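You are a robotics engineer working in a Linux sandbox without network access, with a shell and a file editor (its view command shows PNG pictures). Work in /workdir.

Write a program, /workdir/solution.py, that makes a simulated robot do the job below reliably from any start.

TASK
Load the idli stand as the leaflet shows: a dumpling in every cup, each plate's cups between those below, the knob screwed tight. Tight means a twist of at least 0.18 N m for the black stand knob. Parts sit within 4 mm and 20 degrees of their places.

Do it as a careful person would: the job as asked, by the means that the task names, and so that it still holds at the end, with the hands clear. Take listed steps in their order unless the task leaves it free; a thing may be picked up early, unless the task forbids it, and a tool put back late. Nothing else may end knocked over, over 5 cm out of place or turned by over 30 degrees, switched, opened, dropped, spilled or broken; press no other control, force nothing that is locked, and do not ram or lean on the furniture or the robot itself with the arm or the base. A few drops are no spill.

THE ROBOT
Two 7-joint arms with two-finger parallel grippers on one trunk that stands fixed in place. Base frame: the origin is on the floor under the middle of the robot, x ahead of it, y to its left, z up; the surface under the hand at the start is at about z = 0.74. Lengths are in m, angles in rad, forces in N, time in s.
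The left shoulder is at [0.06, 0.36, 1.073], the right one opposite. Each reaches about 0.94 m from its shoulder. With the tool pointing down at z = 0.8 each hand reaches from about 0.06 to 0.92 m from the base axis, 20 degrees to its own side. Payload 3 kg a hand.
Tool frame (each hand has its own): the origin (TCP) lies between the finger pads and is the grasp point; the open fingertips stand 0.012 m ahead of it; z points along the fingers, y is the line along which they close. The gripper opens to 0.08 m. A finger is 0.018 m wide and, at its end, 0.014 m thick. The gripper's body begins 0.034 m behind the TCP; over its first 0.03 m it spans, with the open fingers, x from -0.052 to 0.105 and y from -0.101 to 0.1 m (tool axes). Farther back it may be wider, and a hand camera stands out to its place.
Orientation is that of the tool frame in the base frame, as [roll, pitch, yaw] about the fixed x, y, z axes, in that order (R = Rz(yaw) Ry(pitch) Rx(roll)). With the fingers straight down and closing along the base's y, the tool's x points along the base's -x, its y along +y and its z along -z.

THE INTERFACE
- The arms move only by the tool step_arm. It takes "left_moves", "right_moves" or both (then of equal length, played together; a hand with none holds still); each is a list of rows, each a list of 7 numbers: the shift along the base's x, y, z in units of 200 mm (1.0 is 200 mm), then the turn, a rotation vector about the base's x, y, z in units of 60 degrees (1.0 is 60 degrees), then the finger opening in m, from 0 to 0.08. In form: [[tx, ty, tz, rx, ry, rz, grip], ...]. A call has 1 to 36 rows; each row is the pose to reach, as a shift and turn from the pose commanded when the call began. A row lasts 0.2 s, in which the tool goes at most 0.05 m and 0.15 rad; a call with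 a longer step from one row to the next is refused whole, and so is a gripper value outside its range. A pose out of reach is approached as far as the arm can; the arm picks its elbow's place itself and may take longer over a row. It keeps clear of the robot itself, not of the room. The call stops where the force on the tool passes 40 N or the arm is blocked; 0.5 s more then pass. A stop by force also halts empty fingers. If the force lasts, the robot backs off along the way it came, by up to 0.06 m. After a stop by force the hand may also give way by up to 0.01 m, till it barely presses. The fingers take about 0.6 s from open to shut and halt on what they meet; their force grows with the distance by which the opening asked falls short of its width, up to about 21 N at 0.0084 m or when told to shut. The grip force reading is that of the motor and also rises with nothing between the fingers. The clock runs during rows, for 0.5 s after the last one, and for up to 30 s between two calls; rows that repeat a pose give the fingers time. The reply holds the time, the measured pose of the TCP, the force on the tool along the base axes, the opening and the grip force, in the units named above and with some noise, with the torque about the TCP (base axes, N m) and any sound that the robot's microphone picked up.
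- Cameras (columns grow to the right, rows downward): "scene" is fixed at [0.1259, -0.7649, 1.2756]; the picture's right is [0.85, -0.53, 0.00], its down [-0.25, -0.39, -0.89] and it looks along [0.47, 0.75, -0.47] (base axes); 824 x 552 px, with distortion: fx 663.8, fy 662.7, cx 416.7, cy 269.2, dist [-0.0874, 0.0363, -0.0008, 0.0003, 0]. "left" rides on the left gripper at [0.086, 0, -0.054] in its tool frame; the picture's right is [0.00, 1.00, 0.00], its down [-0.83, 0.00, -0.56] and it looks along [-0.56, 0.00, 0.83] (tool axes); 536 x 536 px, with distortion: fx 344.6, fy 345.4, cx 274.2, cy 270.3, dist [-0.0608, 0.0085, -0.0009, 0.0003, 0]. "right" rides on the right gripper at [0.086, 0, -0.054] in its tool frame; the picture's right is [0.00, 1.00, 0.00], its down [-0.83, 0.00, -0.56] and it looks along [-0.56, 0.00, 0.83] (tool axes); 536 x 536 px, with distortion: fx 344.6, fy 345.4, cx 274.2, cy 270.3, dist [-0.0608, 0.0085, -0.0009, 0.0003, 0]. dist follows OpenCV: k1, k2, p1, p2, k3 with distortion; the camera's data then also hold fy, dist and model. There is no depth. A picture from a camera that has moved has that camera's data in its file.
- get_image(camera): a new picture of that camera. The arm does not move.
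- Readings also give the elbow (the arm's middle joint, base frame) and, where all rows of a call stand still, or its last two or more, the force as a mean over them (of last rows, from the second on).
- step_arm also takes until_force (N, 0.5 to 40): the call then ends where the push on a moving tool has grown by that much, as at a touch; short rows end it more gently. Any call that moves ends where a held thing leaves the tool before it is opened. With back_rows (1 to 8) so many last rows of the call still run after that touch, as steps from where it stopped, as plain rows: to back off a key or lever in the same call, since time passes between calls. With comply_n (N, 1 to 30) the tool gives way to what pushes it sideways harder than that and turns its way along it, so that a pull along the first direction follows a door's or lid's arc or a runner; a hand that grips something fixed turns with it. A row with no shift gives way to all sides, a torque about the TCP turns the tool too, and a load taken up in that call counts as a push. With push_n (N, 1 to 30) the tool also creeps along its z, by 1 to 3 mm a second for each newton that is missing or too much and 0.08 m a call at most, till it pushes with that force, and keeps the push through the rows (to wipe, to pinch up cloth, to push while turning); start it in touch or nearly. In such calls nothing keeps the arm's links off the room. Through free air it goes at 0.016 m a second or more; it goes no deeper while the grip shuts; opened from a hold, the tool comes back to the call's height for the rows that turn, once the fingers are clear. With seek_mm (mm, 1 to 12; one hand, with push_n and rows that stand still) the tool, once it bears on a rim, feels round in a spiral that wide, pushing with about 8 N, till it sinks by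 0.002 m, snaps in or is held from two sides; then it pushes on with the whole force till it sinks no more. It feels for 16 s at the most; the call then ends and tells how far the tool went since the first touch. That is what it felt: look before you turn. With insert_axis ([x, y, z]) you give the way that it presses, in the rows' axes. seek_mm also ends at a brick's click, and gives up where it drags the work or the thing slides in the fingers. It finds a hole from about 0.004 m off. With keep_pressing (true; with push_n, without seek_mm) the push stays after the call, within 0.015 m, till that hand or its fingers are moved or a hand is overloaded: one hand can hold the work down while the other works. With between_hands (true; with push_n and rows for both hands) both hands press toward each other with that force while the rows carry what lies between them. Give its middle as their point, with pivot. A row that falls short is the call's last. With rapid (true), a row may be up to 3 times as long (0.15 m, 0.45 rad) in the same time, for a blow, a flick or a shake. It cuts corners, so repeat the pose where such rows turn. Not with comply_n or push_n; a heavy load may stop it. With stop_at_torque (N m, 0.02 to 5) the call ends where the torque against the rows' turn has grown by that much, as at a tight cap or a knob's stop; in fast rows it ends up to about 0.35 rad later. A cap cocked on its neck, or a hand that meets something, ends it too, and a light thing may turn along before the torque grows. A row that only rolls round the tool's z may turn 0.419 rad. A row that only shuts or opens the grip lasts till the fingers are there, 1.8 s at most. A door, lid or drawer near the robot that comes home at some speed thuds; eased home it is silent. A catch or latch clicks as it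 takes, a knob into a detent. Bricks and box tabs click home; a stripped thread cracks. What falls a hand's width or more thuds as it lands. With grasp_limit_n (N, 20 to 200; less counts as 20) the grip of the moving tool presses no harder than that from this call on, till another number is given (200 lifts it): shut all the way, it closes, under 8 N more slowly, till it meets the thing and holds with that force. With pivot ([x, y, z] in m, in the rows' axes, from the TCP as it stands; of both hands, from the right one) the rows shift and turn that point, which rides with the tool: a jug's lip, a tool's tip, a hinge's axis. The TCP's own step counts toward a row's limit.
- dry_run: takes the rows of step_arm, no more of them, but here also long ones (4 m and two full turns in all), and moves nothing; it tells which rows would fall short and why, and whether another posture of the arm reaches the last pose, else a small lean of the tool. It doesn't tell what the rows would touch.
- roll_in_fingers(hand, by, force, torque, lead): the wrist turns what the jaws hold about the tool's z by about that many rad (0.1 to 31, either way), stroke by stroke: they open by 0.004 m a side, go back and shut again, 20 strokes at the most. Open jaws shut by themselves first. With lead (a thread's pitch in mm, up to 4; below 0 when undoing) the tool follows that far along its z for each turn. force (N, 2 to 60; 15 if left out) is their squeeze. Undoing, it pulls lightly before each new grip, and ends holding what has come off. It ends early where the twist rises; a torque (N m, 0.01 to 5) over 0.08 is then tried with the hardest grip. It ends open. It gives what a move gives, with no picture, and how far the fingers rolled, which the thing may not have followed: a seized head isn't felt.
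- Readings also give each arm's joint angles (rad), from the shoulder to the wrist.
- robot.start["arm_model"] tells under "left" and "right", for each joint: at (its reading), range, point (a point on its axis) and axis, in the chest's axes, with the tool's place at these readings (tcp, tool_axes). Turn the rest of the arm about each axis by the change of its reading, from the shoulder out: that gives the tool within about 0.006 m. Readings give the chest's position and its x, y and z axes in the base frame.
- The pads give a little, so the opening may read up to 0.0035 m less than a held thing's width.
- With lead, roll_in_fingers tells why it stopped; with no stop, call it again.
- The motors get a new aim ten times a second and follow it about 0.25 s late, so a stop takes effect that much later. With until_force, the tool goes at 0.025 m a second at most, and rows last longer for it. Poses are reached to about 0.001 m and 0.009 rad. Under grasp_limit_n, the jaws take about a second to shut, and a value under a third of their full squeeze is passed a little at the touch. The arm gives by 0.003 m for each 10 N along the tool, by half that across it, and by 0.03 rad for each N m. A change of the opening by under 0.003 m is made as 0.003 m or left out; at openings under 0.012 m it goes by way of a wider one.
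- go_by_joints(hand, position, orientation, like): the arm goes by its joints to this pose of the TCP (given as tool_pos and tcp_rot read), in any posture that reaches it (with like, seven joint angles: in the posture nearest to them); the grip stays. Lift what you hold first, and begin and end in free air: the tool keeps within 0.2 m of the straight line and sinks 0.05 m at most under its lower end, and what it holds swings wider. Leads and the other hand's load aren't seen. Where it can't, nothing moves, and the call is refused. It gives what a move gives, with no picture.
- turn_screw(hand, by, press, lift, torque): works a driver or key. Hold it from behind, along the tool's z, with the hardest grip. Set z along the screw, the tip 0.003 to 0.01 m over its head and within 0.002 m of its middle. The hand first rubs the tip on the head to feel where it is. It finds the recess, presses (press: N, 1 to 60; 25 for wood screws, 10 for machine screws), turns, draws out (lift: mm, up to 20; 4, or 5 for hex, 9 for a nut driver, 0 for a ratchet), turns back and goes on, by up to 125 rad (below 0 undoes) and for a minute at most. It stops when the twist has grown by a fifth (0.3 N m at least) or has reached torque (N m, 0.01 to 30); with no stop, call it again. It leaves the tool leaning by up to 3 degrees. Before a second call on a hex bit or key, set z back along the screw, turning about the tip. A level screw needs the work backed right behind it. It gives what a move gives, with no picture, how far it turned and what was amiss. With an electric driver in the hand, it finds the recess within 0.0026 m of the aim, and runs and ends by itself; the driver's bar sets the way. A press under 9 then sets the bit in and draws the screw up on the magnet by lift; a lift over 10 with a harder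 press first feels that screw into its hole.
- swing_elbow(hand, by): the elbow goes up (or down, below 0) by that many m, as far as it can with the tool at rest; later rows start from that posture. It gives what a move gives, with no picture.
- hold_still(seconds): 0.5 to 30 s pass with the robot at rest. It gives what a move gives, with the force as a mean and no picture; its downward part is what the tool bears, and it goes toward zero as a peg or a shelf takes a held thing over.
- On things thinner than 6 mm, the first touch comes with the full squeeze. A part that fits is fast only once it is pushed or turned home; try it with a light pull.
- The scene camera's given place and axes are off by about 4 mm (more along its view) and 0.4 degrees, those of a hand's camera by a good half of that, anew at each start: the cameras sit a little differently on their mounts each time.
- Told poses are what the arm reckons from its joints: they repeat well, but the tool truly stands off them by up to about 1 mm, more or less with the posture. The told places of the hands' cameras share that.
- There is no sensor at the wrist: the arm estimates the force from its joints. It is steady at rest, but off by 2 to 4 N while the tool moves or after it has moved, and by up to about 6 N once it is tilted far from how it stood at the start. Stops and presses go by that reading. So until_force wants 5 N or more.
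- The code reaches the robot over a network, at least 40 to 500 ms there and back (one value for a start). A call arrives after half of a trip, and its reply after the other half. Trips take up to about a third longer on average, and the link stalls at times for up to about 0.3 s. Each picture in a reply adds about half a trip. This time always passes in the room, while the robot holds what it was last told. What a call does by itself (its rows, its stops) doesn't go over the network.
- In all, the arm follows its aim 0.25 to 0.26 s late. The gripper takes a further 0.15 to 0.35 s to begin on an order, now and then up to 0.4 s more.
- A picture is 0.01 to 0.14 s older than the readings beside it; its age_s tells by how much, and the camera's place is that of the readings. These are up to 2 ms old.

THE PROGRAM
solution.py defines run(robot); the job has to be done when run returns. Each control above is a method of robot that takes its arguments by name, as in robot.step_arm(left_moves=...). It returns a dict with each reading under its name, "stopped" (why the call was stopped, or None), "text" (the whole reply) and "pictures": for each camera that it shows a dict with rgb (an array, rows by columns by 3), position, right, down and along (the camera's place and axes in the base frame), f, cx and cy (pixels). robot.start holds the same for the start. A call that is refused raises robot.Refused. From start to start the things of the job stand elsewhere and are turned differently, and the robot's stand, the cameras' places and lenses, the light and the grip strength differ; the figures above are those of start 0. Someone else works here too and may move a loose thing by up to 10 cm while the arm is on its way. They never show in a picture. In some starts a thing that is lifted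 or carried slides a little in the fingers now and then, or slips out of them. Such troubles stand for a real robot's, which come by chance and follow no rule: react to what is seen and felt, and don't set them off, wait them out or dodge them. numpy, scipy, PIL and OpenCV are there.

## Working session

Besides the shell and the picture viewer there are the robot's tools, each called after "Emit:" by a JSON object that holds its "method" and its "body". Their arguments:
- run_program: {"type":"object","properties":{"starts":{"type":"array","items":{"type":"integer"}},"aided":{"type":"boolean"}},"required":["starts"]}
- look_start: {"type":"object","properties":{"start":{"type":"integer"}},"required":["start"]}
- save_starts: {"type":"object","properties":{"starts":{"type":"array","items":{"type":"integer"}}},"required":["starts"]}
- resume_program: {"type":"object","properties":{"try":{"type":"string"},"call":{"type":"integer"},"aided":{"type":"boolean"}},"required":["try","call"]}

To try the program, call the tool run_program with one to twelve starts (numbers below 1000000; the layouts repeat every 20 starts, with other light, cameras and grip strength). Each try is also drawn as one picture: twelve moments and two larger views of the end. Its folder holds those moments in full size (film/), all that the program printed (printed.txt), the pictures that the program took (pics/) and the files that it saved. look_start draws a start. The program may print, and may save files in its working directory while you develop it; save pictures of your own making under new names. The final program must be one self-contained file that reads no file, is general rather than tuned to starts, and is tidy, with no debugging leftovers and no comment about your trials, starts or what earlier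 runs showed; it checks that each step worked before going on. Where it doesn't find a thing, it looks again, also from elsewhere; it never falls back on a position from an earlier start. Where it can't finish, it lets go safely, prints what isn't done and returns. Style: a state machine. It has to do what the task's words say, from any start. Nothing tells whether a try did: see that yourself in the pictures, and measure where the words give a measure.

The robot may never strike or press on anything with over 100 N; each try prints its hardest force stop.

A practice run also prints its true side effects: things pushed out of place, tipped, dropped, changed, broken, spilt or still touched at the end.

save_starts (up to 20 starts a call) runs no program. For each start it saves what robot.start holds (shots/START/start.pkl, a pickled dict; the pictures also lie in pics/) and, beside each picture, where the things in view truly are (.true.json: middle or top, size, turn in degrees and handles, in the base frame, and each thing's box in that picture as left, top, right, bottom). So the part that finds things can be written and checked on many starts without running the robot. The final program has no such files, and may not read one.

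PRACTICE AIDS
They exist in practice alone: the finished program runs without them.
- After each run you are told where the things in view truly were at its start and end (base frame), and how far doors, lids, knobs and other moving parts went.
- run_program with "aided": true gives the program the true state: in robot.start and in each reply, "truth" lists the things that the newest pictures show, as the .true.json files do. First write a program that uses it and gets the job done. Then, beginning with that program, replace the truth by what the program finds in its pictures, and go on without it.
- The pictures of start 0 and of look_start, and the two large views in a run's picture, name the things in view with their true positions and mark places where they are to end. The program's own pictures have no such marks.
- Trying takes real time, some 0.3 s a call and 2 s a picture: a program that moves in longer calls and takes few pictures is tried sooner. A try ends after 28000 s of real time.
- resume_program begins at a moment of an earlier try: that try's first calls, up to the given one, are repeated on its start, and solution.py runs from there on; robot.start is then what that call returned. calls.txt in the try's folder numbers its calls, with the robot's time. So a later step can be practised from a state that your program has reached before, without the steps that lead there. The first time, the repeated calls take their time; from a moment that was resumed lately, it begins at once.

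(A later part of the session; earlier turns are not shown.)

View /workdir/tmp/o.png

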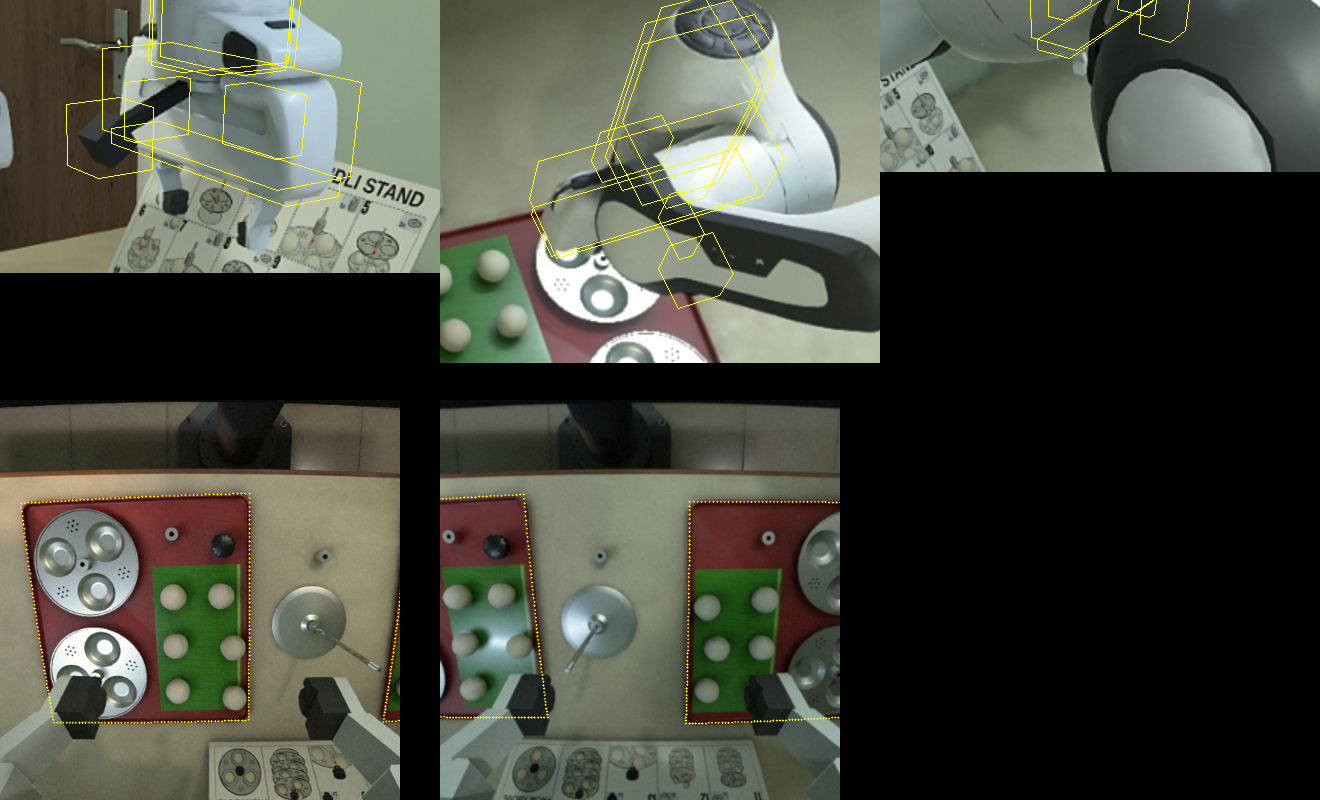

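```bash
cd /workdir; wc -l src/*; cat src/head.txt; cat src/a_vision.py
```

```text
  235 src/a_vision.py
  239 src/b_things.py
  254 src/c_arm.py
  184 src/d_scene.py
   69 src/dev.py
  651 src/e_job.py
   12 src/head.txt
 1644 total
"""Loads the idli stand: four plates with three dumplings each, spacers between them, the knob on top.

Things are found by fitting their outlines to the hand cameras' pictures. The job is a state machine:

    start > calibrate > survey > inspect > approach > grip, and then for a
        dumpling:         fill_cup > release > inspect
        plate or spacer:  sight > thread > release > inspect
        knob:             sight > screw_on > inspect > tighten > inspect > finish

Inspect may call for turn_plate or straighten, a spacer that is toppled or upside
down goes by way of tip_spacer, and any step that fails leads to recover.
"""
import cv2
import numpy as np
from scipy.optimize import least_squares
from scipy.spatial.transform import Rotation

deg = np.radians
UP = np.array([0.0, 0.0, 1.0])


# ---------------------------------------------------------------- Geometry and pictures

def unit(v):
    return v / np.linalg.norm(v, axis=-1, keepdims=True)


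def wrap(angle, period=2 * np.pi):
    return (angle + period / 2) % period - period / 2


def heading(angle):
    return np.stack([np.cos(angle), np.sin(angle), np.zeros_like(angle)], -1)


def apart(a, b):
    """Horizontal distance."""
    return np.linalg.norm(np.asarray(a)[..., :2] - np.asarray(b)[..., :2], axis=-1)


def upright(x, y, z, yaw=0.0):
    return np.array([x, y, z, yaw, 0.0, 0.0])


def tilt(pose):
    """The turn that takes a thing from upright to the way it leans."""
    return Rotation.from_euler("xy", pose[4:])


def arc(radius, z, count, middle=(0.0, 0.0, 0.0), span=(0.0, 360.0)):
    """Points on a level circle, each with its tangent."""
    angle = deg(span[0] + (span[1] - span[0]) * (np.arange(count) + 0.5) / count)
    return np.hstack([middle + radius * heading(angle) + z * UP, heading(angle + np.pi / 2)])


def flanks(radius, low, high, count):
    """The two sides of an upright cylinder that is seen from the x axis."""
    return np.array([[0, y, z, 0, 0, 1] for y in (-radius, radius) for z in np.linspace(low, high, count)])


def laid_down(*parts):
    """The edges of an upright thing that is seen from the x axis, turned so that its top points along x."""
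    return np.vstack(parts)[:, [2, 1, 0, 5, 4, 3]]


class Outline:
    """Edges of a thing about its origin.

    A pose is (x, y, z, yaw, tilt about x, tilt about y). An "upright" outline
    turns its x axis to the camera, a "round" one its z axis, and a "lying" one
    rolls its z axis to it; they turn about a point that lies higher than the
    origin by lift. A search tries each of the turns (yaw and tilts).
    """

    def __init__(self, *parts, facing=None, lift=0.0, turns=((0.0, 0.0, 0.0),)):
        self.points, self.tangents = np.hsplit(np.vstack(parts), 2)
        self.facing, self.lift, self.turns = facing, lift, np.array(turns)

    def placed(self, poses, eye):
        poses = np.atleast_2d(poses)
        origins = poses[:, :3] + self.lift * UP
        sight = unit(eye - origins)
        if self.facing == "lying":
            along = heading(poses[:, 3])
            side = unit(np.cross(sight, along))
            axes = np.stack([along, side, np.cross(along, side)], 1)
        elif self.facing:
            side = unit(np.cross(UP, sight) + 1e-9)
            top = sight if self.facing == "round" else np.broadcast_to(UP, sight.shape)
            axes = np.stack([np.cross(side, top), side, top], 1)
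        else:
            axes = Rotation.from_euler("zxy", poses[:, 3:]).as_matrix().transpose(0, 2, 1)
        return origins[:, None] + self.points @ axes, self.tangents @ axes


def finger_blocks(gap):
    """Corners of the fingers' tips and roots in the tool frame."""
    tip = (0.010, ((-0.001, 0.014), (0.016, 0.014), (-0.001, -0.011), (0.018, -0.011)))
    root = (0.012, ((0.002, -0.004), (0.017, 0.0), (0.016, -0.036), (0.036, -0.032)))
    return [np.array([(x, sign * (gap / 2 + y), z) for x in (-half, half) for y, z in section])
            for sign in (-1, 1) for half, section in (tip, root)]


class View:
    """A hand camera's picture with the camera's place."""

    def __init__(self, picture, tool, tool_axes, gap, mount):
        self.picture = picture
        self.rgb = cv2.GaussianBlur(picture["rgb"].astype(np.float32), (0, 0), 0.7)
        self.lens = np.array([[picture["f"], 0, picture["cx"]], [0, picture["fy"], picture["cy"]], [0, 0, 1]])
        self.dist = np.array(picture["dist"], float)
        self.brightness = np.median(self.rgb[::4, ::4])
        self.remount(mount)
        light = cv2.GaussianBlur(self.rgb, (0, 0), 8).mean(2, keepdims=True) + 25
        dx, dy = (cv2.Scharr(self.rgb, cv2.CV_32F, *order) / 32 / light for order in ((1, 0), (0, 1)))
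        self.edges = np.dstack([(dx * dx).mean(2), (dx * dy).mean(2), (dy * dy).mean(2), np.ones_like(light)])
        self.grain = 3 * np.median(self.edges[..., 0] + self.edges[..., 2]) + 1e-5
        for block in finger_blocks(gap):
            self.hide(tool + block @ tool_axes.T)

    def remount(self, mount):
        """Corrects the camera's told place by a shift and a turn in its own axes."""
        told = Rotation.from_matrix([self.picture[key] for key in ("right", "down", "along")]).as_matrix()
        self.eye = np.array(self.picture["position"]) + mount[:3] @ told
        self.axes = Rotation.from_rotvec(mount[3:]).as_matrix() @ told

    def rim_of(self, outline, pose):
        """The points of an outline in the room, as this camera sees it at a pose."""
        return outline.placed(pose, self.eye)[0][0]

    def hide(self, points):
        """Leaves out what lies behind the hull of these points."""
        cv2.fillConvexPoly(self.edges, cv2.convexHull(self.project(points).astype(np.int32)), (0, 0, 0, 0))

    def project(self, points):
        x, y, z = np.moveaxis((points - self.eye) @ self.axes.T, -1, 0)
        z = np.maximum(z, 1e-3)
        x, y = np.clip(x / z, -2, 2), np.clip(y / z, -2, 2)
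        k1, k2, p1, p2, k3 = self.dist
        r2 = x * x + y * y
        scale = 1 + r2 * (k1 + r2 * (k2 + r2 * k3))
        u = x * scale + 2 * p1 * x * y + p2 * (r2 + 2 * x * x)
        v = y * scale + 2 * p2 * x * y + p1 * (r2 + 2 * y * y)
        return np.stack([u * self.lens[0, 0] + self.lens[0, 2], v * self.lens[1, 1] + self.lens[1, 2]], -1)

    def pixels_per_mm(self, pose):
        return self.lens[0, 0] / np.linalg.norm(self.eye - pose[:3]) / 1000

    def on_level(self, pixels, z):
        flat = cv2.undistortPoints(pixels.reshape(-1, 1, 2).astype(float), self.lens, self.dist)[:, 0]
        rays = np.c_[flat, np.ones(len(flat))] @ self.axes
        return self.eye + rays * ((z - self.eye[2]) / np.minimum(rays[:, 2:], -0.05))

    @staticmethod
    def sample(image, pixels):
        pixels = pixels.astype(np.float32)
        rows = pixels.reshape(len(pixels), -1, 2)
        parts = [cv2.remap(image, rows[k:k + 30000], None, cv2.INTER_LINEAR) for k in range(0, len(rows), 30000)]
        return np.concatenate(parts).reshape(pixels.shape[:-1] + image.shape[2:])

    def shows(self, points):
        return self.sample(self.edges, self.project(points))[..., 3] > 0.99

    def colours(self, points):
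        """The colours at those of the points that are in plain sight."""
        return self.sample(self.rgb, self.project(points))[self.shows(points)]

    def trace(self, outline, poses):
        """Where the outline falls in the picture, and its normals there."""
        points, tangents = outline.placed(poses, self.eye)
        pixels = self.project(points)
        along = unit(self.project(points + 1e-4 * tangents) - pixels + 1e-9)
        return pixels, along[..., ::-1] * (-1, 1)

    def edge_across(self, pixels, normals):
        """The squared contrast across the normals, that in all ways, and visibility."""
        xx, xy, yy, seen = np.moveaxis(self.sample(self.edges, pixels), -1, 0)
        nx, ny = np.moveaxis(normals, -1, 0)
        return xx * nx * nx + 2 * xy * nx * ny + yy * ny * ny, xx + yy, seen

    def match(self, outline, poses, slack=0.0, share=0.6):
        """How well the picture's edges follow the outline, give or take slack pixels; 1 is best.

        The score falls where less than this share of the outline is in sight.
        """
        poses, scores = np.atleast_2d(poses), []
        for chunk in np.array_split(poses, 1 + len(poses) * len(outline.points) // 200000):
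            pixels, normals = self.trace(outline, chunk)
            agreement = -1.0
            for shift in {-slack, 0.0, slack}:
                across, total, seen = self.edge_across(pixels + shift * normals, normals)
                agreement = np.maximum(agreement, (2 * across - total) / (total + self.grain))
            scores.append(np.sum(agreement * seen, 1) / np.maximum(seen.sum(1), share * seen.shape[1]))
        return np.concatenate(scores)

    def search(self, outline, z, least, most, step=2):
        """The best poses of an outline on a level, over the whole picture."""
        grid = np.stack(np.meshgrid(*(np.arange(0, n, step) for n in self.rgb.shape[1::-1])), -1)
        poses = np.tile(upright(0, 0, z), (grid.size // 2, 1))
        poses[:, :2] = self.on_level(grid, z + outline.lift + outline.points[:, 2].mean())[:, :2]
        scores = np.array([self.match(outline, poses + (0, 0, 0, *turn)) for turn in outline.turns])
        poses[:, 3:] = outline.turns[scores.argmax(0)]
        scores = scores.max(0).astype(np.float32).reshape(grid.shape[:2])
        peaks = np.flatnonzero((scores >= cv2.dilate(scores, np.ones((7, 7)))) & (scores > least))
        return poses[peaks[np.argsort(-scores.flat[peaks])][:most]]

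    def snap(self, outline, pose, reach):
        """The edge nearest to each point of the outline: pixel, normal and weight."""
        pixels, normals = (a[0] for a in self.trace(outline, pose))
        steps = np.linspace(-reach, reach, 25)
        across, total, seen = self.edge_across(pixels[:, None] + steps[:, None] * normals[:, None], normals[:, None])
        height = np.sqrt(np.maximum(across, 0)) * (1 - 0.3 * (steps / reach) ** 2)
        best, rows = height.argmax(1), np.arange(len(pixels))
        near = np.maximum(height - 0.7 * height.max(1, keepdims=True), 0) * (abs(steps - steps[best, None]) < 1.3)
        offset = (near * steps).sum(1) / (near.sum(1) + 1e-9)
        weight = np.maximum(2 * across - total, 0)[rows, best] / (total[rows, best] + 2 * self.grain)
        weight *= (best > 0) & (best < len(steps) - 1) & (seen.min(1) > 0.99)
        return pixels + offset[:, None] * normals, normals, weight

    def misfit(self, outline, pose, snapped):
        pixels, normals, weight = snapped
        return ((self.project(self.rim_of(outline, pose)) - pixels) * normals).sum(1) * weight


def lattice(pose, **spans):
    """Poses round a pose; a span is (how far, step)."""
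    names = ("x", "y", "z", "yaw", "tilt_x", "tilt_y")
    steps = [np.arange(-spans[n][0], spans[n][0] + 1e-9, spans[n][1]) if n in spans else [0.0] for n in names]
    return pose + np.stack(np.meshgrid(*steps), -1).reshape(-1, 6)


def best_of(views, outline, poses):
    return poses[np.argmax(sum(view.match(outline, poses) for view in views))]


def refine(views, outline, pose, free):
    """Draws the outline onto the edges of the pictures by the free parts of its pose."""
    pose = np.array(pose, float)
    for reach in (3.0, 2.0, 1.5):
        snapped, start = [view.snap(outline, pose, reach) for view in views], pose.copy()

        def misfit(change):
            pose[free] = start[free] + change * 1e-3
            return np.concatenate([v.misfit(outline, pose, s) for v, s in zip(views, snapped)] + [0.02 * change])

        misfit(least_squares(misfit, np.zeros(len(free)), loss="soft_l1", f_scale=0.3).x)
    return pose
```

```bash
cd /workdir; cat src/b_things.py
```

```text
from a_vision import *

# ---------------------------------------------------------------- The things and how they look

# Sizes of the things; heights count from a thing's foot.
TRAY, TRAY_RIM = 0.004, 0.012
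PLATE_RADIUS, PLATE_FACE, HUB_FOOT, HUB_TOP = 0.0795, 0.012, 0.004, 0.024
CUP_CIRCLE, CUP_TURN, CUP_FLOOR = 0.044, deg(120), 0.001
SPACER_RADIUS, SPACER_TOP = 0.009, 0.022
DUMPLING_RADIUS, DUMPLING_MIDDLE = 0.0187, 0.017
KNOB_RADIUS = 0.0165
STAND_RADIUS, FIRST_SEAT, TIER, ROD_TOP = 0.060, 0.018, 0.040, 0.172

STEAM_HOLES = [arc(0.0015, PLATE_FACE, 6, 0.0577 * heading(a) + r * heading(b))
               for a in deg([60, 180, 300])
               for r, b in [(0.0, 0.0)] + [(0.0076, b) for b in deg(range(30, 390, 60))]]
CUP_RIMS = [arc(0.029, PLATE_FACE, 40, CUP_CIRCLE * heading(a)) for a in deg([0, 120, 240])]
HOLES = Outline(*STEAM_HOLES)
RIM_EDGE = arc(PLATE_RADIUS - 0.001, PLATE_FACE, 40)
RIM = Outline(RIM_EDGE)
PROPPED_RIMS = {height: Outline(RIM_EDGE, turns=np.roll(arc(deg(slope), 0, count)[:, :3], 1, axis=1))
                for height, slope, count in ((0.009, 10, 8), (0.018, 20, 12), (0.031, 30, 16), (0.028, 4, 3))}
PLATE = Outline(*STEAM_HOLES, *CUP_RIMS)
SPACER = Outline(arc(SPACER_RADIUS, SPACER_TOP, 24), arc(0.0035, SPACER_TOP, 16))
CHAMFER = Outline(arc(0.0048, SPACER_TOP, 32))
COLLAR = Outline(arc(SPACER_RADIUS, SPACER_TOP, 14, span=(-75, 75)), flanks(SPACER_RADIUS, 0.004, 0.02, 5),
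                 facing="upright")
LYING_SPACER = Outline(laid_down(flanks(SPACER_RADIUS, -0.008, 0.008, 8),
                                 *(arc(SPACER_RADIUS, end, 8, span=(-55, 55)) for end in (-0.0105, 0.0105))),
                       facing="lying", lift=SPACER_RADIUS, turns=[(deg(yaw), 0, 0) for yaw in range(0, 180, 12)])
DUMPLING = Outline(arc(DUMPLING_RADIUS, 0, 32), facing="round", lift=DUMPLING_MIDDLE)
LUMP = Outline(arc(DUMPLING_RADIUS, 0, 40), facing="round", lift=DUMPLING_MIDDLE + 0.0012)
SKIN = Outline(arc(0.004, 0, 8), arc(0.008, 0, 16), arc(0.012, 0, 24), facing="round", lift=DUMPLING_MIDDLE)
KNOB = Outline(arc(KNOB_RADIUS, 0.0265, 18, span=(90, 270)), arc(KNOB_RADIUS, 0.013, 18, span=(-90, 90)),
               facing="upright")
FOOT = Outline(arc(STAND_RADIUS, 0.002, 40))
BASE = Outline(arc(STAND_RADIUS, 0.002, 60), arc(0.009, 0.022, 16), flanks(0.003, 0.03, 0.16, 12), facing="upright")
SHAFT_EDGES = flanks(0.003, ROD_TOP - 0.05, ROD_TOP - 0.002, 14)
TIP_EDGES = (arc(0.0021, ROD_TOP, 12), arc(0.003, ROD_TOP - 0.001, 8, span=(90, 270)),
             arc(0.003, ROD_TOP - 0.014, 8, span=(-70, 70)))
SHAFT = Outline(SHAFT_EDGES, facing="upright")
TIP = Outline(*TIP_EDGES, facing="upright")
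ROD = Outline(SHAFT_EDGES, *TIP_EDGES, facing="upright")


def distinct(poses, gap):
    kept = []
    for pose in poses:
        if all(apart(pose, other) > gap for other in kept):
            kept.append(pose)
    return kept


def settle(views, outline, guess, far):
    """The best fit within so far of the guess."""
    span, free = (far, min(far / 4, 0.001)), [0, 1, 3] if outline.facing == "lying" else [0, 1]
    return refine(views, outline, best_of(views, outline, lattice(guess, x=span, y=span)), free)


def ring_colours(view, pose, radius, z):
    return view.colours(pose[:3] + arc(radius, z, 16)[:, :3])


def is_tray_coloured(colours):
    """Red like a tray, or green like the leaf on it."""
    red, green, blue = np.moveaxis(colours + 10, -1, 0)
    return (red > 1.45 * np.maximum(green, blue)) | (green > 1.25 * np.maximum(red, blue))


def find_trays(views, table):
    """The corners of the rims of the two trays."""
    grid = lattice(upright(0.55, 0, table + TRAY_RIM), x=(0.4, 0.004), y=(0.76, 0.004))[:, :3].reshape(-1, 201, 3)
    votes = sum(view.shows(grid) * (is_tray_coloured(view.sample(view.rgb, view.project(grid))) - 0.4) for view in views)
    patches = cv2.findContours(np.uint8(votes > 0), cv2.RETR_EXTERNAL, cv2.CHAIN_APPROX_SIMPLE)[0]
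    boxes = [cv2.minAreaRect(np.float32(grid[patch[:, 0, 1], patch[:, 0, 0], :2]))
             for patch in sorted(patches, key=cv2.contourArea)[-2:]]
    return [cv2.boxPoints((middle, tuple(np.subtract(size, 0.004)), angle)) for middle, size, angle in boxes]


def fit_plate(view, guess):
    """The plate whose rim is about at the guess; a middling fit may sit on the wrong holes, so it is sought wider."""
    rim = best_of([view], RIM, lattice(guess, x=(0.003, 0.001), y=(0.003, 0.001), z=(0.008, 0.002)))
    for far in (0.001, 0.003):
        turns = [lattice(start, x=(far, 0.001), y=(far, 0.001), yaw=(deg(60), deg(1.5))) for start in (guess, rim)]
        pose = best_of([view], PLATE, np.vstack(turns))
        sight = (view.eye - pose[:3]) / (view.eye[2] - pose[2])
        depths = pose + np.arange(-0.009, 0.01, 0.0015)[:, None] * upright(*sight)
        near = [lattice(start, x=(0.002, 0.001), y=(0.002, 0.001), yaw=(deg(1.5), deg(1.5))) for start in depths]
        pose = refine([view], PLATE, best_of([view], PLATE, np.vstack(near)), [0, 1, 2, 3])
        if not 0.3 < view.match(PLATE, pose)[0] < 0.62:
            break
    return pose


def is_plate(view, pose):
    return view.match(HOLES, pose)[0] > 0.3 and view.match(PLATE, pose)[0] > 0.45


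def find_plates(view, level):
    fits = [fit_plate(view, guess) for guess in view.search(RIM, level, 0.5, 4)]
    return distinct([pose for pose in fits if is_plate(view, pose)], 0.05)


def is_propped(pose):
    """Whether a plate lies on other things; one that lies flat is given no tilt at all."""
    return bool(pose[4:].any())


def fit_fallen_plate(view, guess, level):
    pose = fit_plate(view, guess)
    for _ in range(3):
        pose = refine([view], PLATE, pose, [0, 1, 2, 3, 4, 5])
    flat = tilt(pose).magnitude() < deg(2.5) and pose[2] < level + 0.008
    return upright(*pose[:4]) if flat else pose


def find_fallen_plates(view, level, known):
    """Plates at any tilt, the best fit first."""
    guesses = [rim for height, rims in PROPPED_RIMS.items() for rim in view.search(rims, level + height, 0.5, 5, 3)]
    spans = dict(x=(0.004, 0.002), y=(0.004, 0.002), z=(0.008, 0.004), tilt_x=(0.1, 0.05), tilt_y=(0.1, 0.05))
    rims = [refine([view], RIM, best_of([view], RIM, lattice(guess, **spans)), [0, 1, 2, 4, 5]) for guess in guesses]
    fits = [fit_fallen_plate(view, guess, level) for guess in known + rims]
    fits = [fit for fit in fits if is_plate(view, fit) and tilt(fit).apply(UP) @ unit(view.eye - fit[:3]) > 0.5]
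    return sorted(fits, key=lambda fit: -view.match(PLATE, fit)[0])


def dumpling_likeness(view, pose):
    """High for a pale ball with a clear outline and a smooth skin."""
    pixels, normals = view.trace(SKIN, pose)
    _, contrast, seen = view.edge_across(pixels, normals)
    seen = seen > 0.99
    if seen.mean() < 0.75:
        return 0.0
    colour = np.median(view.sample(view.rgb, pixels)[seen], 0)
    if colour.min() < 0.5 * colour.max() or colour.mean() < 0.55 * view.brightness:
        return 0.0
    scale = view.pixels_per_mm(pose)
    return view.match(DUMPLING, pose, slack=scale)[0] - 4 * scale * np.sqrt(np.percentile(contrast[seen], 80))


def is_dumpling(view, pose):
    return dumpling_likeness(view, pose) > 0.55


def dumpling_offset(view, guess):
    """How far a dumpling lies from the guess; as it is lumpy, all places that fit it well count."""
    poses = lattice(guess, x=(0.007, 0.0005), y=(0.007, 0.0005))
    scores = view.match(LUMP, poses, slack=0.85 * view.pixels_per_mm(guess))
    return np.average(poses - guess, 0, np.maximum(scores - scores.max() + 0.1, 0))[:3]


def is_glint(view, pose):
    """A lamp's reflection on the floor looks like a ball, but is far brighter than all round it."""
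    middle, around = ring_colours(view, pose, 0.005, DUMPLING_MIDDLE), ring_colours(view, pose, 0.05, DUMPLING_MIDDLE)
    return min(len(middle), len(around)) > 0 and np.median(around.max(1)) < 0.63 * np.median(middle.max(1))


def is_spacer(view, pose):
    bore, top = (ring_colours(view, pose, radius, SPACER_TOP) for radius in (0.001, 0.0063))
    if min(len(bore), len(top)) < 14 or view.match(SPACER, pose)[0] < 0.62:
        return False
    return view.pixels_per_mm(pose) > 1.5 or np.median(bore[:, 1]) < 0.85 * np.percentile(top[:, 1], 15)


def is_upside_down(view, pose):
    """Whether a spacer that is seen from close by has the chamfered end of its bore on top."""
    across = view.edge_across(*view.trace(CHAMFER, pose))[0]
    return view.match(SPACER, pose)[0] > 0.5 and across.mean() > 0.001


def is_toppled_spacer(view, pose):
    return view.match(LYING_SPACER, pose)[0] > 0.7


def is_knob(view, pose):
    head, around = ring_colours(view, pose, 0.011, 0.024), ring_colours(view, pose, 0.028, 0.01)
    if min(len(head), len(around)) < 10 or view.match(KNOB, pose, slack=0.6 * view.pixels_per_mm(pose))[0] < 0.66:
        return False
    grey = np.mean(is_tray_coloured(head)) < 0.2
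    return grey and np.percentile(head.max(1), 20) < 0.65 * np.median(around.max(1)) and not is_dumpling(view, pose)


class Kind:
    """How one kind of part looks, what room it takes up and how it is gripped."""

    def __init__(self, name, outline, is_there, balls, grip_height, leans, opening, width):
        self.name, self.outline, self.is_there, self.balls = name, outline, is_there, np.array(balls)
        self.grip_height, self.leans, self.opening, self.width = grip_height, deg(leans), opening, width

    def find(self, view, level):
        if self is PLATES:
            return find_plates(view, level)
        fits = [settle([view], self.outline, guess, 0.002) for guess in view.search(self.outline, level, 0.42, 24)]
        return distinct([pose for pose in fits if self.is_there(view, pose)], 0.015)


def ring(radius, z, ball):
    """Balls (x, y, z, radius) that line a level circle."""
    return np.insert(arc(radius - ball, z, int(2 * np.pi * (radius - ball) / ball) + 1)[:, :3], 3, ball, axis=1)


def disc(radius, z, ball):
    return np.vstack([ring(r, z, ball) for r in np.arange(radius, ball, -2 * ball)])


PLATES = Kind("plate", PLATE, is_plate, [*disc(PLATE_RADIUS, 0.006, 0.006), (0, 0, 0.016, 0.011)],
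              grip_height=0.029, leans=(38, 10), opening=0.04, width=0.019)
SPACERS = Kind("spacer", SPACER, is_spacer, [(0, 0, 0.007, 0.010), (0, 0, 0.014, 0.011)],
               grip_height=0.024, leans=(38, 10, 0), opening=0.032, width=0.018)
TOPPLED = Kind("toppled spacer", LYING_SPACER, is_toppled_spacer, [(0, 0, 0.007, 0.012)],
               grip_height=0.018, leans=(38, 0), opening=0.031, width=0.019)
DUMPLINGS = Kind("dumpling", DUMPLING, is_dumpling, [(0, 0, DUMPLING_MIDDLE, 0.019)],
                 grip_height=0.021, leans=(12, 0, 24, 36, -24), opening=0.04, width=0.038)
KNOBS = Kind("knob", KNOB, is_knob, [(0, 0, 0.017, 0.018)],
             grip_height=0.027, leans=(0,), opening=0.048, width=0.034)


def fit_mount(views, poses):
    """The camera's offset on its mount, from several views of one plate at rest.

    In each view the hand may stand a little off its told place. Gives the
    offset, the plate's pose and whether the views agree.
    """
    snapped = [view.snap(HOLES, refine([view], HOLES, pose, [0, 1, 2, 3]), 2.0) for view, pose in zip(views, poses)]
    first = upright(*np.mean(poses, 0)[:3], poses[0][3])
    turns = [np.round((pose[3] - first[3]) / CUP_TURN) * CUP_TURN for pose in poses]

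    def misfit(change):
        mount, plate, strays = np.split(change, [6, 10])
        errors = [mount / (2.5, 2.5, 5, 4, 4, 4), strays / 0.3]
        for view, edges, turn, stray in zip(views, snapped, turns, strays.reshape(-1, 3)):
            view.remount(mount * 1e-3)
            pose = first + upright(*plate * 1e-3) + upright(*stray * 1e-3, turn)
            errors.append(view.misfit(HOLES, pose, edges) / 0.5)
        return np.concatenate(errors)

    fit = least_squares(misfit, np.zeros(10 + 3 * len(views)))
    mount, plate, strays = np.split(fit.x * 1e-3, [6, 10])
    return mount, first + upright(*plate), np.std(fit.fun) < 1.0 and abs(strays).max() < 0.002
```

```bash
cd /workdir; cat src/c_arm.py; cat src/d_scene.py
```

```text
from b_things import *

# ---------------------------------------------------------------- The arms

# A hand pose is (x, y, z, yaw, lean): the fingers point down, lean raises the
# camera's side, and the wrist then stands off toward yaw.
CAMERA, CAMERA_SIGHT = np.array([0.086, 0.0, -0.054]), np.array([-0.562, 0.0, 0.827])
TRAVEL = ROD_TOP + 0.055  # the height over the table at which a hand and its load clear the rod
TWIST_STEP = 0.06
GIVE = 0.0003  # how far the arm gives for each newton along the tool
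FOREARM_RADIUS = 0.064
ELBOW_UP = [-0.35, -0.6, 0.0, 2.6, 0.0, 1.1, -0.35]


def attitude(yaw, lean):
    return Rotation.from_euler("yz", [lean, yaw]).as_matrix() @ np.diag([-1.0, 1.0, -1.0])


def hand_pose(point, yaw, lean, local=np.zeros(3)):
    """The pose that brings a point of the tool frame to a point of the room."""
    return np.r_[np.asarray(point)[:3] - attitude(yaw, lean) @ local, yaw, lean]


def at_height(pose, z):
    return np.r_[pose[:2], z, pose[3:]]


def hand_boxes(opening):
    """The hand as boxes (low corner, high corner) in the tool frame."""
    inner = opening / 2
    boxes = [((-0.023, -0.102, -0.046), (0.023, 0.102, -0.034)), ((-0.032, -0.102, -0.107), (0.032, 0.102, -0.046)),
             ((-0.055, -0.03, -0.085), (-0.03, 0.03, -0.042)), ((0.03, -0.006, -0.1), (0.075, 0.006, -0.062)),
             ((0.07, -0.02, -0.087), (0.112, 0.02, -0.046))]
    boxes += [((-x, -y, -0.25), (x, y, -0.107)) for x, y in ((0.046, 0.018), (0.018, 0.046), (0.036, 0.036))]
    for half, thick, back, front in ((0.009, 0.015, -0.012, 0.012), (0.011, 0.028, -0.034, -0.012)):
        boxes += [((-half, inner, back), (half, inner + thick, front)),
                  ((-half, -inner - thick, back), (half, -inner, front))]
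    return np.array(boxes)


class Trouble(Exception):
    """A step did not go as planned."""


class Arm:
    def __init__(self, robot, side):
        self.robot, self.side = robot, side
        self.sign = 1 if side == "left" else -1
        self.shoulder = np.add(robot.start["chest position"], robot.start["arm_model"][side]["point"][0])
        self.mount = np.zeros(6)
        self.table = 0.74
        self.opening, self.gripping = 0.08, False
        self.read(robot.start)
        self.aim = self.pos, self.axes

    def read(self, reply):
        self.reply = reply
        self.pos = np.array(reply[self.side + "_tool_pos"], float)
        self.axes = Rotation.from_euler("xyz", reply[self.side + "_tcp_rot"]).as_matrix()
        self.gap = reply[self.side + "_finger_gap"]
        self.squeeze = reply[self.side + "_gripper_force"]
        self.lift = reply[self.side + "_contact_force"][2]
        self.joints = np.array(reply[self.side + "_joint angles"])

    @property
    def pose(self):
        """The pose last commanded, with the yaw inside the wrist's range."""
        pos, axes = self.aim
        middle = -self.sign * deg(65)
        yaw = middle + wrap(np.arctan2(-axes[0, 1], axes[1, 1]) - middle)
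        return np.r_[pos, yaw, np.arctan2(axes[2, 0], -axes[2, 2])]

    def point(self, local):
        return self.pos + self.axes @ local

    def play(self, poses, openings=None, **guard):
        pos, axes = self.aim
        rows = [[*(pose[:3] - pos) / 0.2, *Rotation.from_matrix(attitude(*pose[3:]) @ axes.T).as_rotvec() / deg(60),
                 opening] for pose, opening in zip(poses, openings or [self.opening] * len(poses))]
        self.read(self.robot.step_arm(**{self.side + "_moves": np.array(rows).tolist()}, **guard))
        self.aim = poses[-1][:3], attitude(*poses[-1][3:])
        stopped = self.reply["stopped"]
        if not stopped and np.linalg.norm(self.pos - self.aim[0]) > 0.01:
            stopped = "the pose was not reached"
        if stopped:
            self.aim = self.pos, self.axes
        return stopped

    def try_move(self, *poses, step=0.045, **guard):
        """Goes through the poses in straight legs; tells why it stopped, if it did."""
        path, here = [], self.pose
        for pose in poses:
            leg = pose - here
            count = int(max(np.linalg.norm(leg[:3]) / step, np.linalg.norm(leg[3:]) / 0.125)) + 1
            path += [here] * bool(path) + list(np.linspace(here, pose, count + 1)[1:])
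            here = pose
        for first in range(0, len(path), 24):
            stopped = self.play(path[first:first + 24], **guard)
            if stopped:
                return stopped
        return None

    def move(self, *poses, **options):
        stopped = self.try_move(*poses, **options)
        if stopped:
            raise Trouble(f"the {self.side} arm stopped: {stopped}")

    def feel_down(self, pose):
        """Lowers the hand gently; tells whether it got there without meeting anything."""
        for _ in range(2):
            stopped = self.try_move(pose, step=0.006, until_force=7)
            if not stopped or self.pos[2] < pose[2] + 0.002:
                return True
            if self.lift > 3 or "blocked" in stopped:
                break
        return False

    def rise(self):
        """Straight up to the height that clears the rod, the first of it slowly.

        After a push the hand may stand off the pose last commanded; in free air that is set right.
        """
        height = self.table + TRAVEL
        if self.pose[2] < height - 0.001:
            self.move(at_height(self.pose, min(self.pose[2] + 0.02, height)), at_height(self.pose, height), step=0.033)
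            if np.linalg.norm(self.pos - self.aim[0]) > 0.002:
                self.play([self.pose])
                self.aim = self.pos, self.aim[1]

    def travel(self, pose):
        """Up to the height that clears the rod, across, and down to the pose."""
        height = self.table + TRAVEL
        self.rise()
        self.move(*[at_height(pose, height)] * bool(pose[2] < height - 0.001), pose)

    def set_fingers(self, opening, rows=1):
        self.opening = opening
        self.play([self.pose] * rows)

    def close_firmly(self):
        self.gripping = True
        self.set_fingers(0.0)
        self.set_fingers(0.0, 2)

    def wedge_onto(self, pose, opening, force):
        """Takes a soft thing by sliding the fingers down over it; tells whether that took no more than the force.

        Jaws that are held off the asked opening squeeze hard. So they are set in
        free air, and the order is then eased by too little for them to follow.
        """
        self.set_fingers(opening)
        self.set_fingers(opening)
        self.opening, self.gripping = self.gap + 0.0014, True
        if not self.feel_down(at_height(pose, pose[2] + 0.021)):
            return False
        idle = self.lift
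        for height in (0.016, 0.012, 0.009, 0.007, 0.005, 0.0035, 0.002, 0.0):
            self.move(at_height(pose, pose[2] + height))
            if self.lift - idle > force:
                return False
        return True

    def loosen(self):
        if self.gripping:
            self.set_fingers(self.gap + 0.01)
            self.set_fingers(self.opening, 2)
            self.gripping = False

    def run_down(self, height):
        """Spins a nut down its thread until it bears, taking hold no lower than height. The fingers end open."""
        left = 50.0
        for _ in range(6):
            if self.pos[2] < height and not self.gripping:
                self.move(at_height(self.pose, height))
            self.read(self.robot.roll_in_fingers(hand=self.side, by=min(left, 30), force=15, torque=0.08, lead=1.0))
            self.aim, self.opening, self.gripping = (self.pos, self.axes), self.gap, False
            left -= abs(self.reply["fingers rolled"])
            if self.reply["stopped"] or left < 1:
                break

    def twist(self, **guard):
        """Turns the hand a step clockwise; gives the moment that it then feels against the turn."""
        poses = self.pose - np.outer([0.5, 1, 1, 1], (0, 0, 0, TWIST_STEP, 0))
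        stopped = self.play(poses, **guard)
        if stopped:
            raise Trouble(f"the {self.side} arm stopped: {stopped}")
        return self.reply[self.side + "_moment"][2]

    def steer(self, local, point):
        """The pose that takes a point of the tool to the given point, going by where it is now."""
        return self.pose + np.r_[point - self.point(local), 0, 0]

    def look(self):
        picture = self.robot.get_image(camera=self.side)["pictures"][self.side]
        return View(picture, self.pos, self.axes, self.gap, self.mount)

    def posture(self, pose):
        """With the elbow up: the wrist's place, the forearm's way, the arm's stretch, the wrist's twist and roll."""
        axes = attitude(*pose[3:])
        tool, flange = axes[:, 2], pose[:3] - 0.207 * axes[:, 2]
        bearing = np.arctan2(*(flange - self.shoulder)[1::-1])
        outward = straight = unit(heading(bearing) - (heading(bearing) @ tool) * tool)
        for _ in range(4):
            wrist = flange - 0.088 * outward
            stretch, way = np.linalg.norm(wrist - self.shoulder), unit(wrist - self.shoulder)
            dip = np.arccos(np.clip((stretch ** 2 + 0.393 ** 2 - 0.327 ** 2) / (0.786 * stretch), -1, 1)) + deg(12)
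            forearm = np.cos(dip) * way - np.sin(dip) * unit(UP - way[2] * way)
            if abs(pose[4]) > deg(1):
                outward = unit(forearm - (forearm @ tool) * tool)
        roll = np.arctan2(-outward @ axes[:, 1], -outward @ axes[:, 0])
        roll = pose[3] - bearing + wrap(roll - pose[3] + bearing)
        twist = np.arccos(np.clip(outward @ straight, -1, 1))
        return wrist, forearm, stretch, twist, self.sign * roll

    def forearm_spots(self, pose):
        """The middles of balls that make up the forearm, which bulges out on the inner side of the wrist."""
        wrist, forearm = self.posture(pose)[:2]
        aside = self.sign * unit(np.cross(attitude(*pose[3:])[:, 2], forearm))
        return np.array([wrist + y * aside - back * forearm for y in (-0.012, 0.035, 0.08) for back in (0, 0.06, 0.12)])

    def strain(self, *poses):
        """How awkward the poses are for the arm; infinite if one is out of its range."""
        worst = 0.0
        for pose in poses:
            _, forearm, stretch, twist, roll = self.posture(pose)
            bend = np.arccos(forearm @ attitude(*pose[3:])[:, 2])
            if not (0.22 < stretch < 0.705 and twist < 1.4 and -3.4 < roll < 1.85):
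                return np.inf
            worst = max(worst, max(stretch - 0.64, 0) / 0.04 + max(0.4 - bend, 0) / 0.3 + max(twist - 0.8, 0) / 0.3
                        + max(abs(roll + 0.78) - 2.0, 0) / 0.4 + 0.1 * abs(roll))
        return worst

    def yaws(self):
        return self.sign * deg(np.arange(-230, 101, 5))

    def peer(self, point, distance, lean, yaws=None):
        """The easiest pose from which the camera looks at a point."""
        poses = [hand_pose(point, yaw, lean, CAMERA + distance * CAMERA_SIGHT)
                 for yaw in (self.yaws() if yaws is None else yaws)]
        now = self.pose[3]
        return min(poses, key=lambda pose: self.strain(pose) + 0.2 * abs(pose[3] - now))

    def has_drifted(self):
        """Whether the elbow has wandered so far that the shoulder may come to the end of its range."""
        return abs(self.joints[2]) > 0.9

    def park(self):
        """Takes the hand off to its own side and sets the elbow upright."""
        self.rise()
        self.move(np.array([*(self.shoulder[:2] + (0.33, self.sign * 0.12)), self.table + 0.36, 0.0, 0.0]))
        if abs(self.joints[2]) > 0.4:
            self.read(self.robot.go_by_joints(hand=self.side, position=self.pos.tolist(),
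                                              orientation=self.reply[self.side + "_tcp_rot"], like=ELBOW_UP))
            self.aim = self.pos, self.axes
from c_arm import *

# ---------------------------------------------------------------- The map of the table

PLATE_COUNT = 4
HEMMED_IN = 0.14  # nearer to the rod than this, a tall stack leaves the hand no room
KINDS = (PLATES, SPACERS, DUMPLINGS, KNOBS, TOPPLED)


def balls_at(kind, pose):
    return np.c_[pose[:3] + tilt(pose).apply(kind.balls[:, :3]), kind.balls[:, 3]]


class Scene:
    """What is known of the table: the loose parts, the stand and what is on it.

    A cap is what sits on a plate's hub: a spacer or, on the last plate, the knob.
    """

    def __init__(self):
        self.loose = {kind: [] for kind in KINDS}
        self.trays = []
        self.back = None
        self.stand = None
        self.plates = self.caps = 0
        self.top_yaw = self.due_yaw = 0.0
        self.filled = [False] * 3

    def seat(self, tier):
        """The height of a plate's foot on the stand."""
        return self.stand[2] + FIRST_SEAT + tier * TIER

    def top_plate(self):
        return upright(*self.stand[:2], self.seat(self.plates - 1), self.top_yaw)

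    def next_yaw(self):
        """The yaw at which a further plate has its cups between those below."""
        return self.top_yaw + CUP_TURN / 2 if self.plates else 0.0

    def stagger_error(self):
        return wrap(self.top_yaw - self.due_yaw, CUP_TURN)

    def cup(self, index):
        """Where a dumpling stands in a cup of the top plate."""
        return upright(*self.top_plate()[:3] + CUP_CIRCLE * heading(self.top_yaw + index * CUP_TURN) + CUP_FLOOR * UP)

    def cap(self):
        """Where the cap of the top plate stands."""
        return self.top_plate() + upright(0, 0, HUB_TOP)

    def top_load(self):
        """Whether each cup of the top plate holds a dumpling, and its hub a cap."""
        return [*self.filled, self.caps == self.plates]

    def read_top(self, view):
        """The same as a picture shows it."""
        balls = [settle([view], DUMPLING, self.cup(index), 0.004) for index in range(3)]
        if self.plates < PLATE_COUNT:
            poses = lattice(self.cap(), x=(0.001, 0.0005), y=(0.001, 0.0005))
            capped = view.match(COLLAR, poses).max() > 0.4
        else:
            poses = lattice(self.cap(), x=(0.002, 0.001), y=(0.002, 0.001), z=(0.006, 0.001))
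            capped = is_knob(view, best_of([view], KNOB, poses))
        return [*(is_dumpling(view, ball) for ball in balls), capped]

    def offsets_in_cups(self, view, plate):
        """How far each dumpling on the top plate, as fitted in this picture, lies from the middle of its cup."""
        return {index: dumpling_offset(view, at_height(self.cup(index), plate[2] + CUP_FLOOR))
                for index in range(3) if self.filled[index]}

    def refit_top(self, view):
        """Corrects the top plate's place by a picture from close by; tells whether that shows it."""
        poses = lattice(self.top_plate() + upright(0, 0, 0.001),
                        x=(0.004, 0.0008), y=(0.004, 0.0008), z=(0.002, 0.001), yaw=(deg(2), deg(1)))
        pose = refine([view], PLATE, best_of([view], PLATE, poses), [0, 1, 2, 3])
        seen = view.match(PLATE, pose, share=0.25)[0] > 0.35
        if seen:
            self.stand, self.top_yaw = upright(*pose[:2], self.stand[2]), pose[3]
        return seen

    def glimpses_top(self, view):
        """Whether a picture shows a part of the top plate, if only a sliver, in its place."""
        poses = lattice(self.top_plate(), x=(0.0028, 0.0007), y=(0.0028, 0.0007), yaw=(deg(2), deg(1)))
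        return self.plates > 0 and view.match(PLATE, poses, share=0.15).max() > 0.68

    def behind_stand(self, view, pose):
        """Whether the stand or its load is in the line of sight to a place."""
        if self.stand is None:
            return False
        line = np.linspace(pose[:3] + 0.02 * UP, view.eye, 100)
        radius, top = (PLATE_RADIUS, self.seat(self.plates) - 0.004) if self.plates else (STAND_RADIUS, pose[2] + 0.025)
        return bool(np.any((apart(line, self.stand) < radius) & (line[:, 2] < top)))

    def in_plain_sight(self, view, kind, pose):
        steep = apart(view.eye, pose) < 0.75 * (view.eye[2] - pose[2])
        return steep and not self.behind_stand(view, pose) and view.shows(view.rim_of(kind.outline, pose)).all()

    def in_bounds(self, pose):
        return 0.2 < pose[0] < (self.back or 0.85) and abs(pose[1]) < 0.75

    def lacks_plate(self):
        flat = [pose for pose in self.loose[PLATES] if not is_propped(pose)]
        return self.back is not None and len(flat) + self.plates < PLATE_COUNT

    def lacks_spacer(self):
        return self.back is not None and len(self.loose[SPACERS]) + self.caps < PLATE_COUNT - 1

    def note(self, view, table):
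        """Brings the loose parts up to date with a picture."""
        for kind in KINDS if self.lacks_spacer() else KINDS[:-1]:
            found = kind.find(view, table + TRAY)
            if kind is PLATES and self.lacks_plate():
                found = find_fallen_plates(view, table + TRAY, found + self.loose[PLATES])
            found = [pose for pose in found if self.in_bounds(pose) and not self.behind_stand(view, pose)]
            if kind is not PLATES:
                found = [pose if self.on_tray(pose) else settle([view], kind.outline, pose - upright(0, 0, TRAY), 0.005)
                         for pose in found if self.on_tray(pose) or not is_glint(view, pose)]
            unseen = [pose for pose in self.loose[kind] if not self.in_plain_sight(view, kind, pose)]
            self.loose[kind] = distinct(found + unseen, 0.9 * max(kind.width, 0.12 * (kind is PLATES)))
        if self.stand is not None:
            self.drop_near(PLATES, [self.stand], 0.05)
        for kind in KINDS[1:]:
            self.drop_near(kind, self.loose[PLATES], PLATE_RADIUS - 0.01)
        for kind in KINDS[1:-1]:
            self.drop_near(TOPPLED, self.loose[kind], kind.width / 2 + 0.007)
        if not self.lacks_spacer():
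            self.loose[TOPPLED] = []

    def drop_near(self, kind, points, radius):
        self.loose[kind] = [pose for pose in self.loose[kind] if all(apart(pose, point) > radius for point in points)]

    def on_tray(self, pose, margin=0.0):
        return any(cv2.pointPolygonTest(tray, tuple(pose[:2]), True) > margin for tray in self.trays)

    def set_back(self):
        """The hands keep in front of a slope that rises from just behind the farthest part."""
        plates = max(pose[0] for pose in self.loose[PLATES]) + 0.1
        for kind in KINDS[1:]:
            self.loose[kind] = [pose for pose in self.loose[kind] if pose[0] < plates]
        self.back = max([plates] + [pose[0] + 0.05 for pose in self.loose[DUMPLINGS]])

    def nearest(self, kind, point, within):
        pose = min(self.loose[kind], key=lambda pose: apart(pose, point), default=None)
        return pose if pose is not None and apart(pose, point) < within else None

    def forget(self, kind, point):
        self.drop_near(kind, [point], kind.width / 2)

    def free_spots(self, near):
        """Places on a tray round a point that are well off its rim, the stand and all parts."""
        balls = self.obstacles()
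        spots = lattice(upright(*near[:2], self.stand[2] + TRAY), x=(0.24, 0.02), y=(0.24, 0.02))
        return [spot for spot in spots if self.on_tray(spot) and apart(spot, self.stand) > HEMMED_IN
                and np.min(apart(balls, spot) - balls[:, 3]) > 0.04]

    def obstacles(self, skip=None):
        """Everything as balls (x, y, z, radius), but for the loose part at skip."""
        balls = [balls_at(kind, pose) for kind in KINDS for pose in self.loose[kind]
                 if skip is None or apart(pose, skip) > 0.008]
        x, y, table = self.stand[:3]
        balls += [disc(STAND_RADIUS, 0.004, 0.006) + (x, y, table, 0),
                  [(x, y, table + z, 0.003) for z in np.arange(ROD_TOP, 0, -0.004)]]
        if self.plates:
            levels = np.arange(self.seat(self.plates - 1), self.seat(0) - 0.001, -TIER / 4)
            balls.append(balls_at(PLATES, self.top_plate()))
            balls += [ring(PLATE_RADIUS, 0.006, 0.006) + (x, y, z, 0) for z in levels[1:]]
        balls += [balls_at(DUMPLINGS, self.cup(index)) for index in range(3) if self.filled[index]]
        for corners in self.trays if skip is None or not self.on_tray(skip, 0.036) else ():
            rim = np.linspace(corners, np.roll(corners, 1, 0), 60, endpoint=False).reshape(-1, 2)
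            balls.append([(*point, table + TRAY_RIM - 0.004, 0.004) for point in rim])
        return np.vstack(balls)

    def clearance(self, arm, pose, opening, balls):
        """The least room between the hand and forearm at a pose and the balls or the slope at the back."""
        axes, boxes = attitude(*pose[3:]), hand_boxes(opening)
        balls = balls[apart(balls, pose) < 0.3]
        local = ((balls[:, :3] - pose[:3]) @ axes)[:, None]
        outside = np.maximum(np.maximum(boxes[:, 0] - local, local - boxes[:, 1]), 0)
        to_hand = np.linalg.norm(outside, axis=2).min(1)
        to_arm = np.linalg.norm(balls[:, None, :3] - arm.forearm_spots(pose), axis=2).min(1) - FOREARM_RADIUS
        slope = unit(np.array([1.0, 0.0, -0.45]))
        reach = np.maximum(boxes[:, 0] * (slope @ axes), boxes[:, 1] * (slope @ axes)).sum(1).max()
        to_back = slope @ ((self.back, 0, arm.table) - pose[:3]) - reach
        return min(np.min(np.minimum(to_hand, to_arm) - balls[:, 3], initial=1.0), to_back)
```

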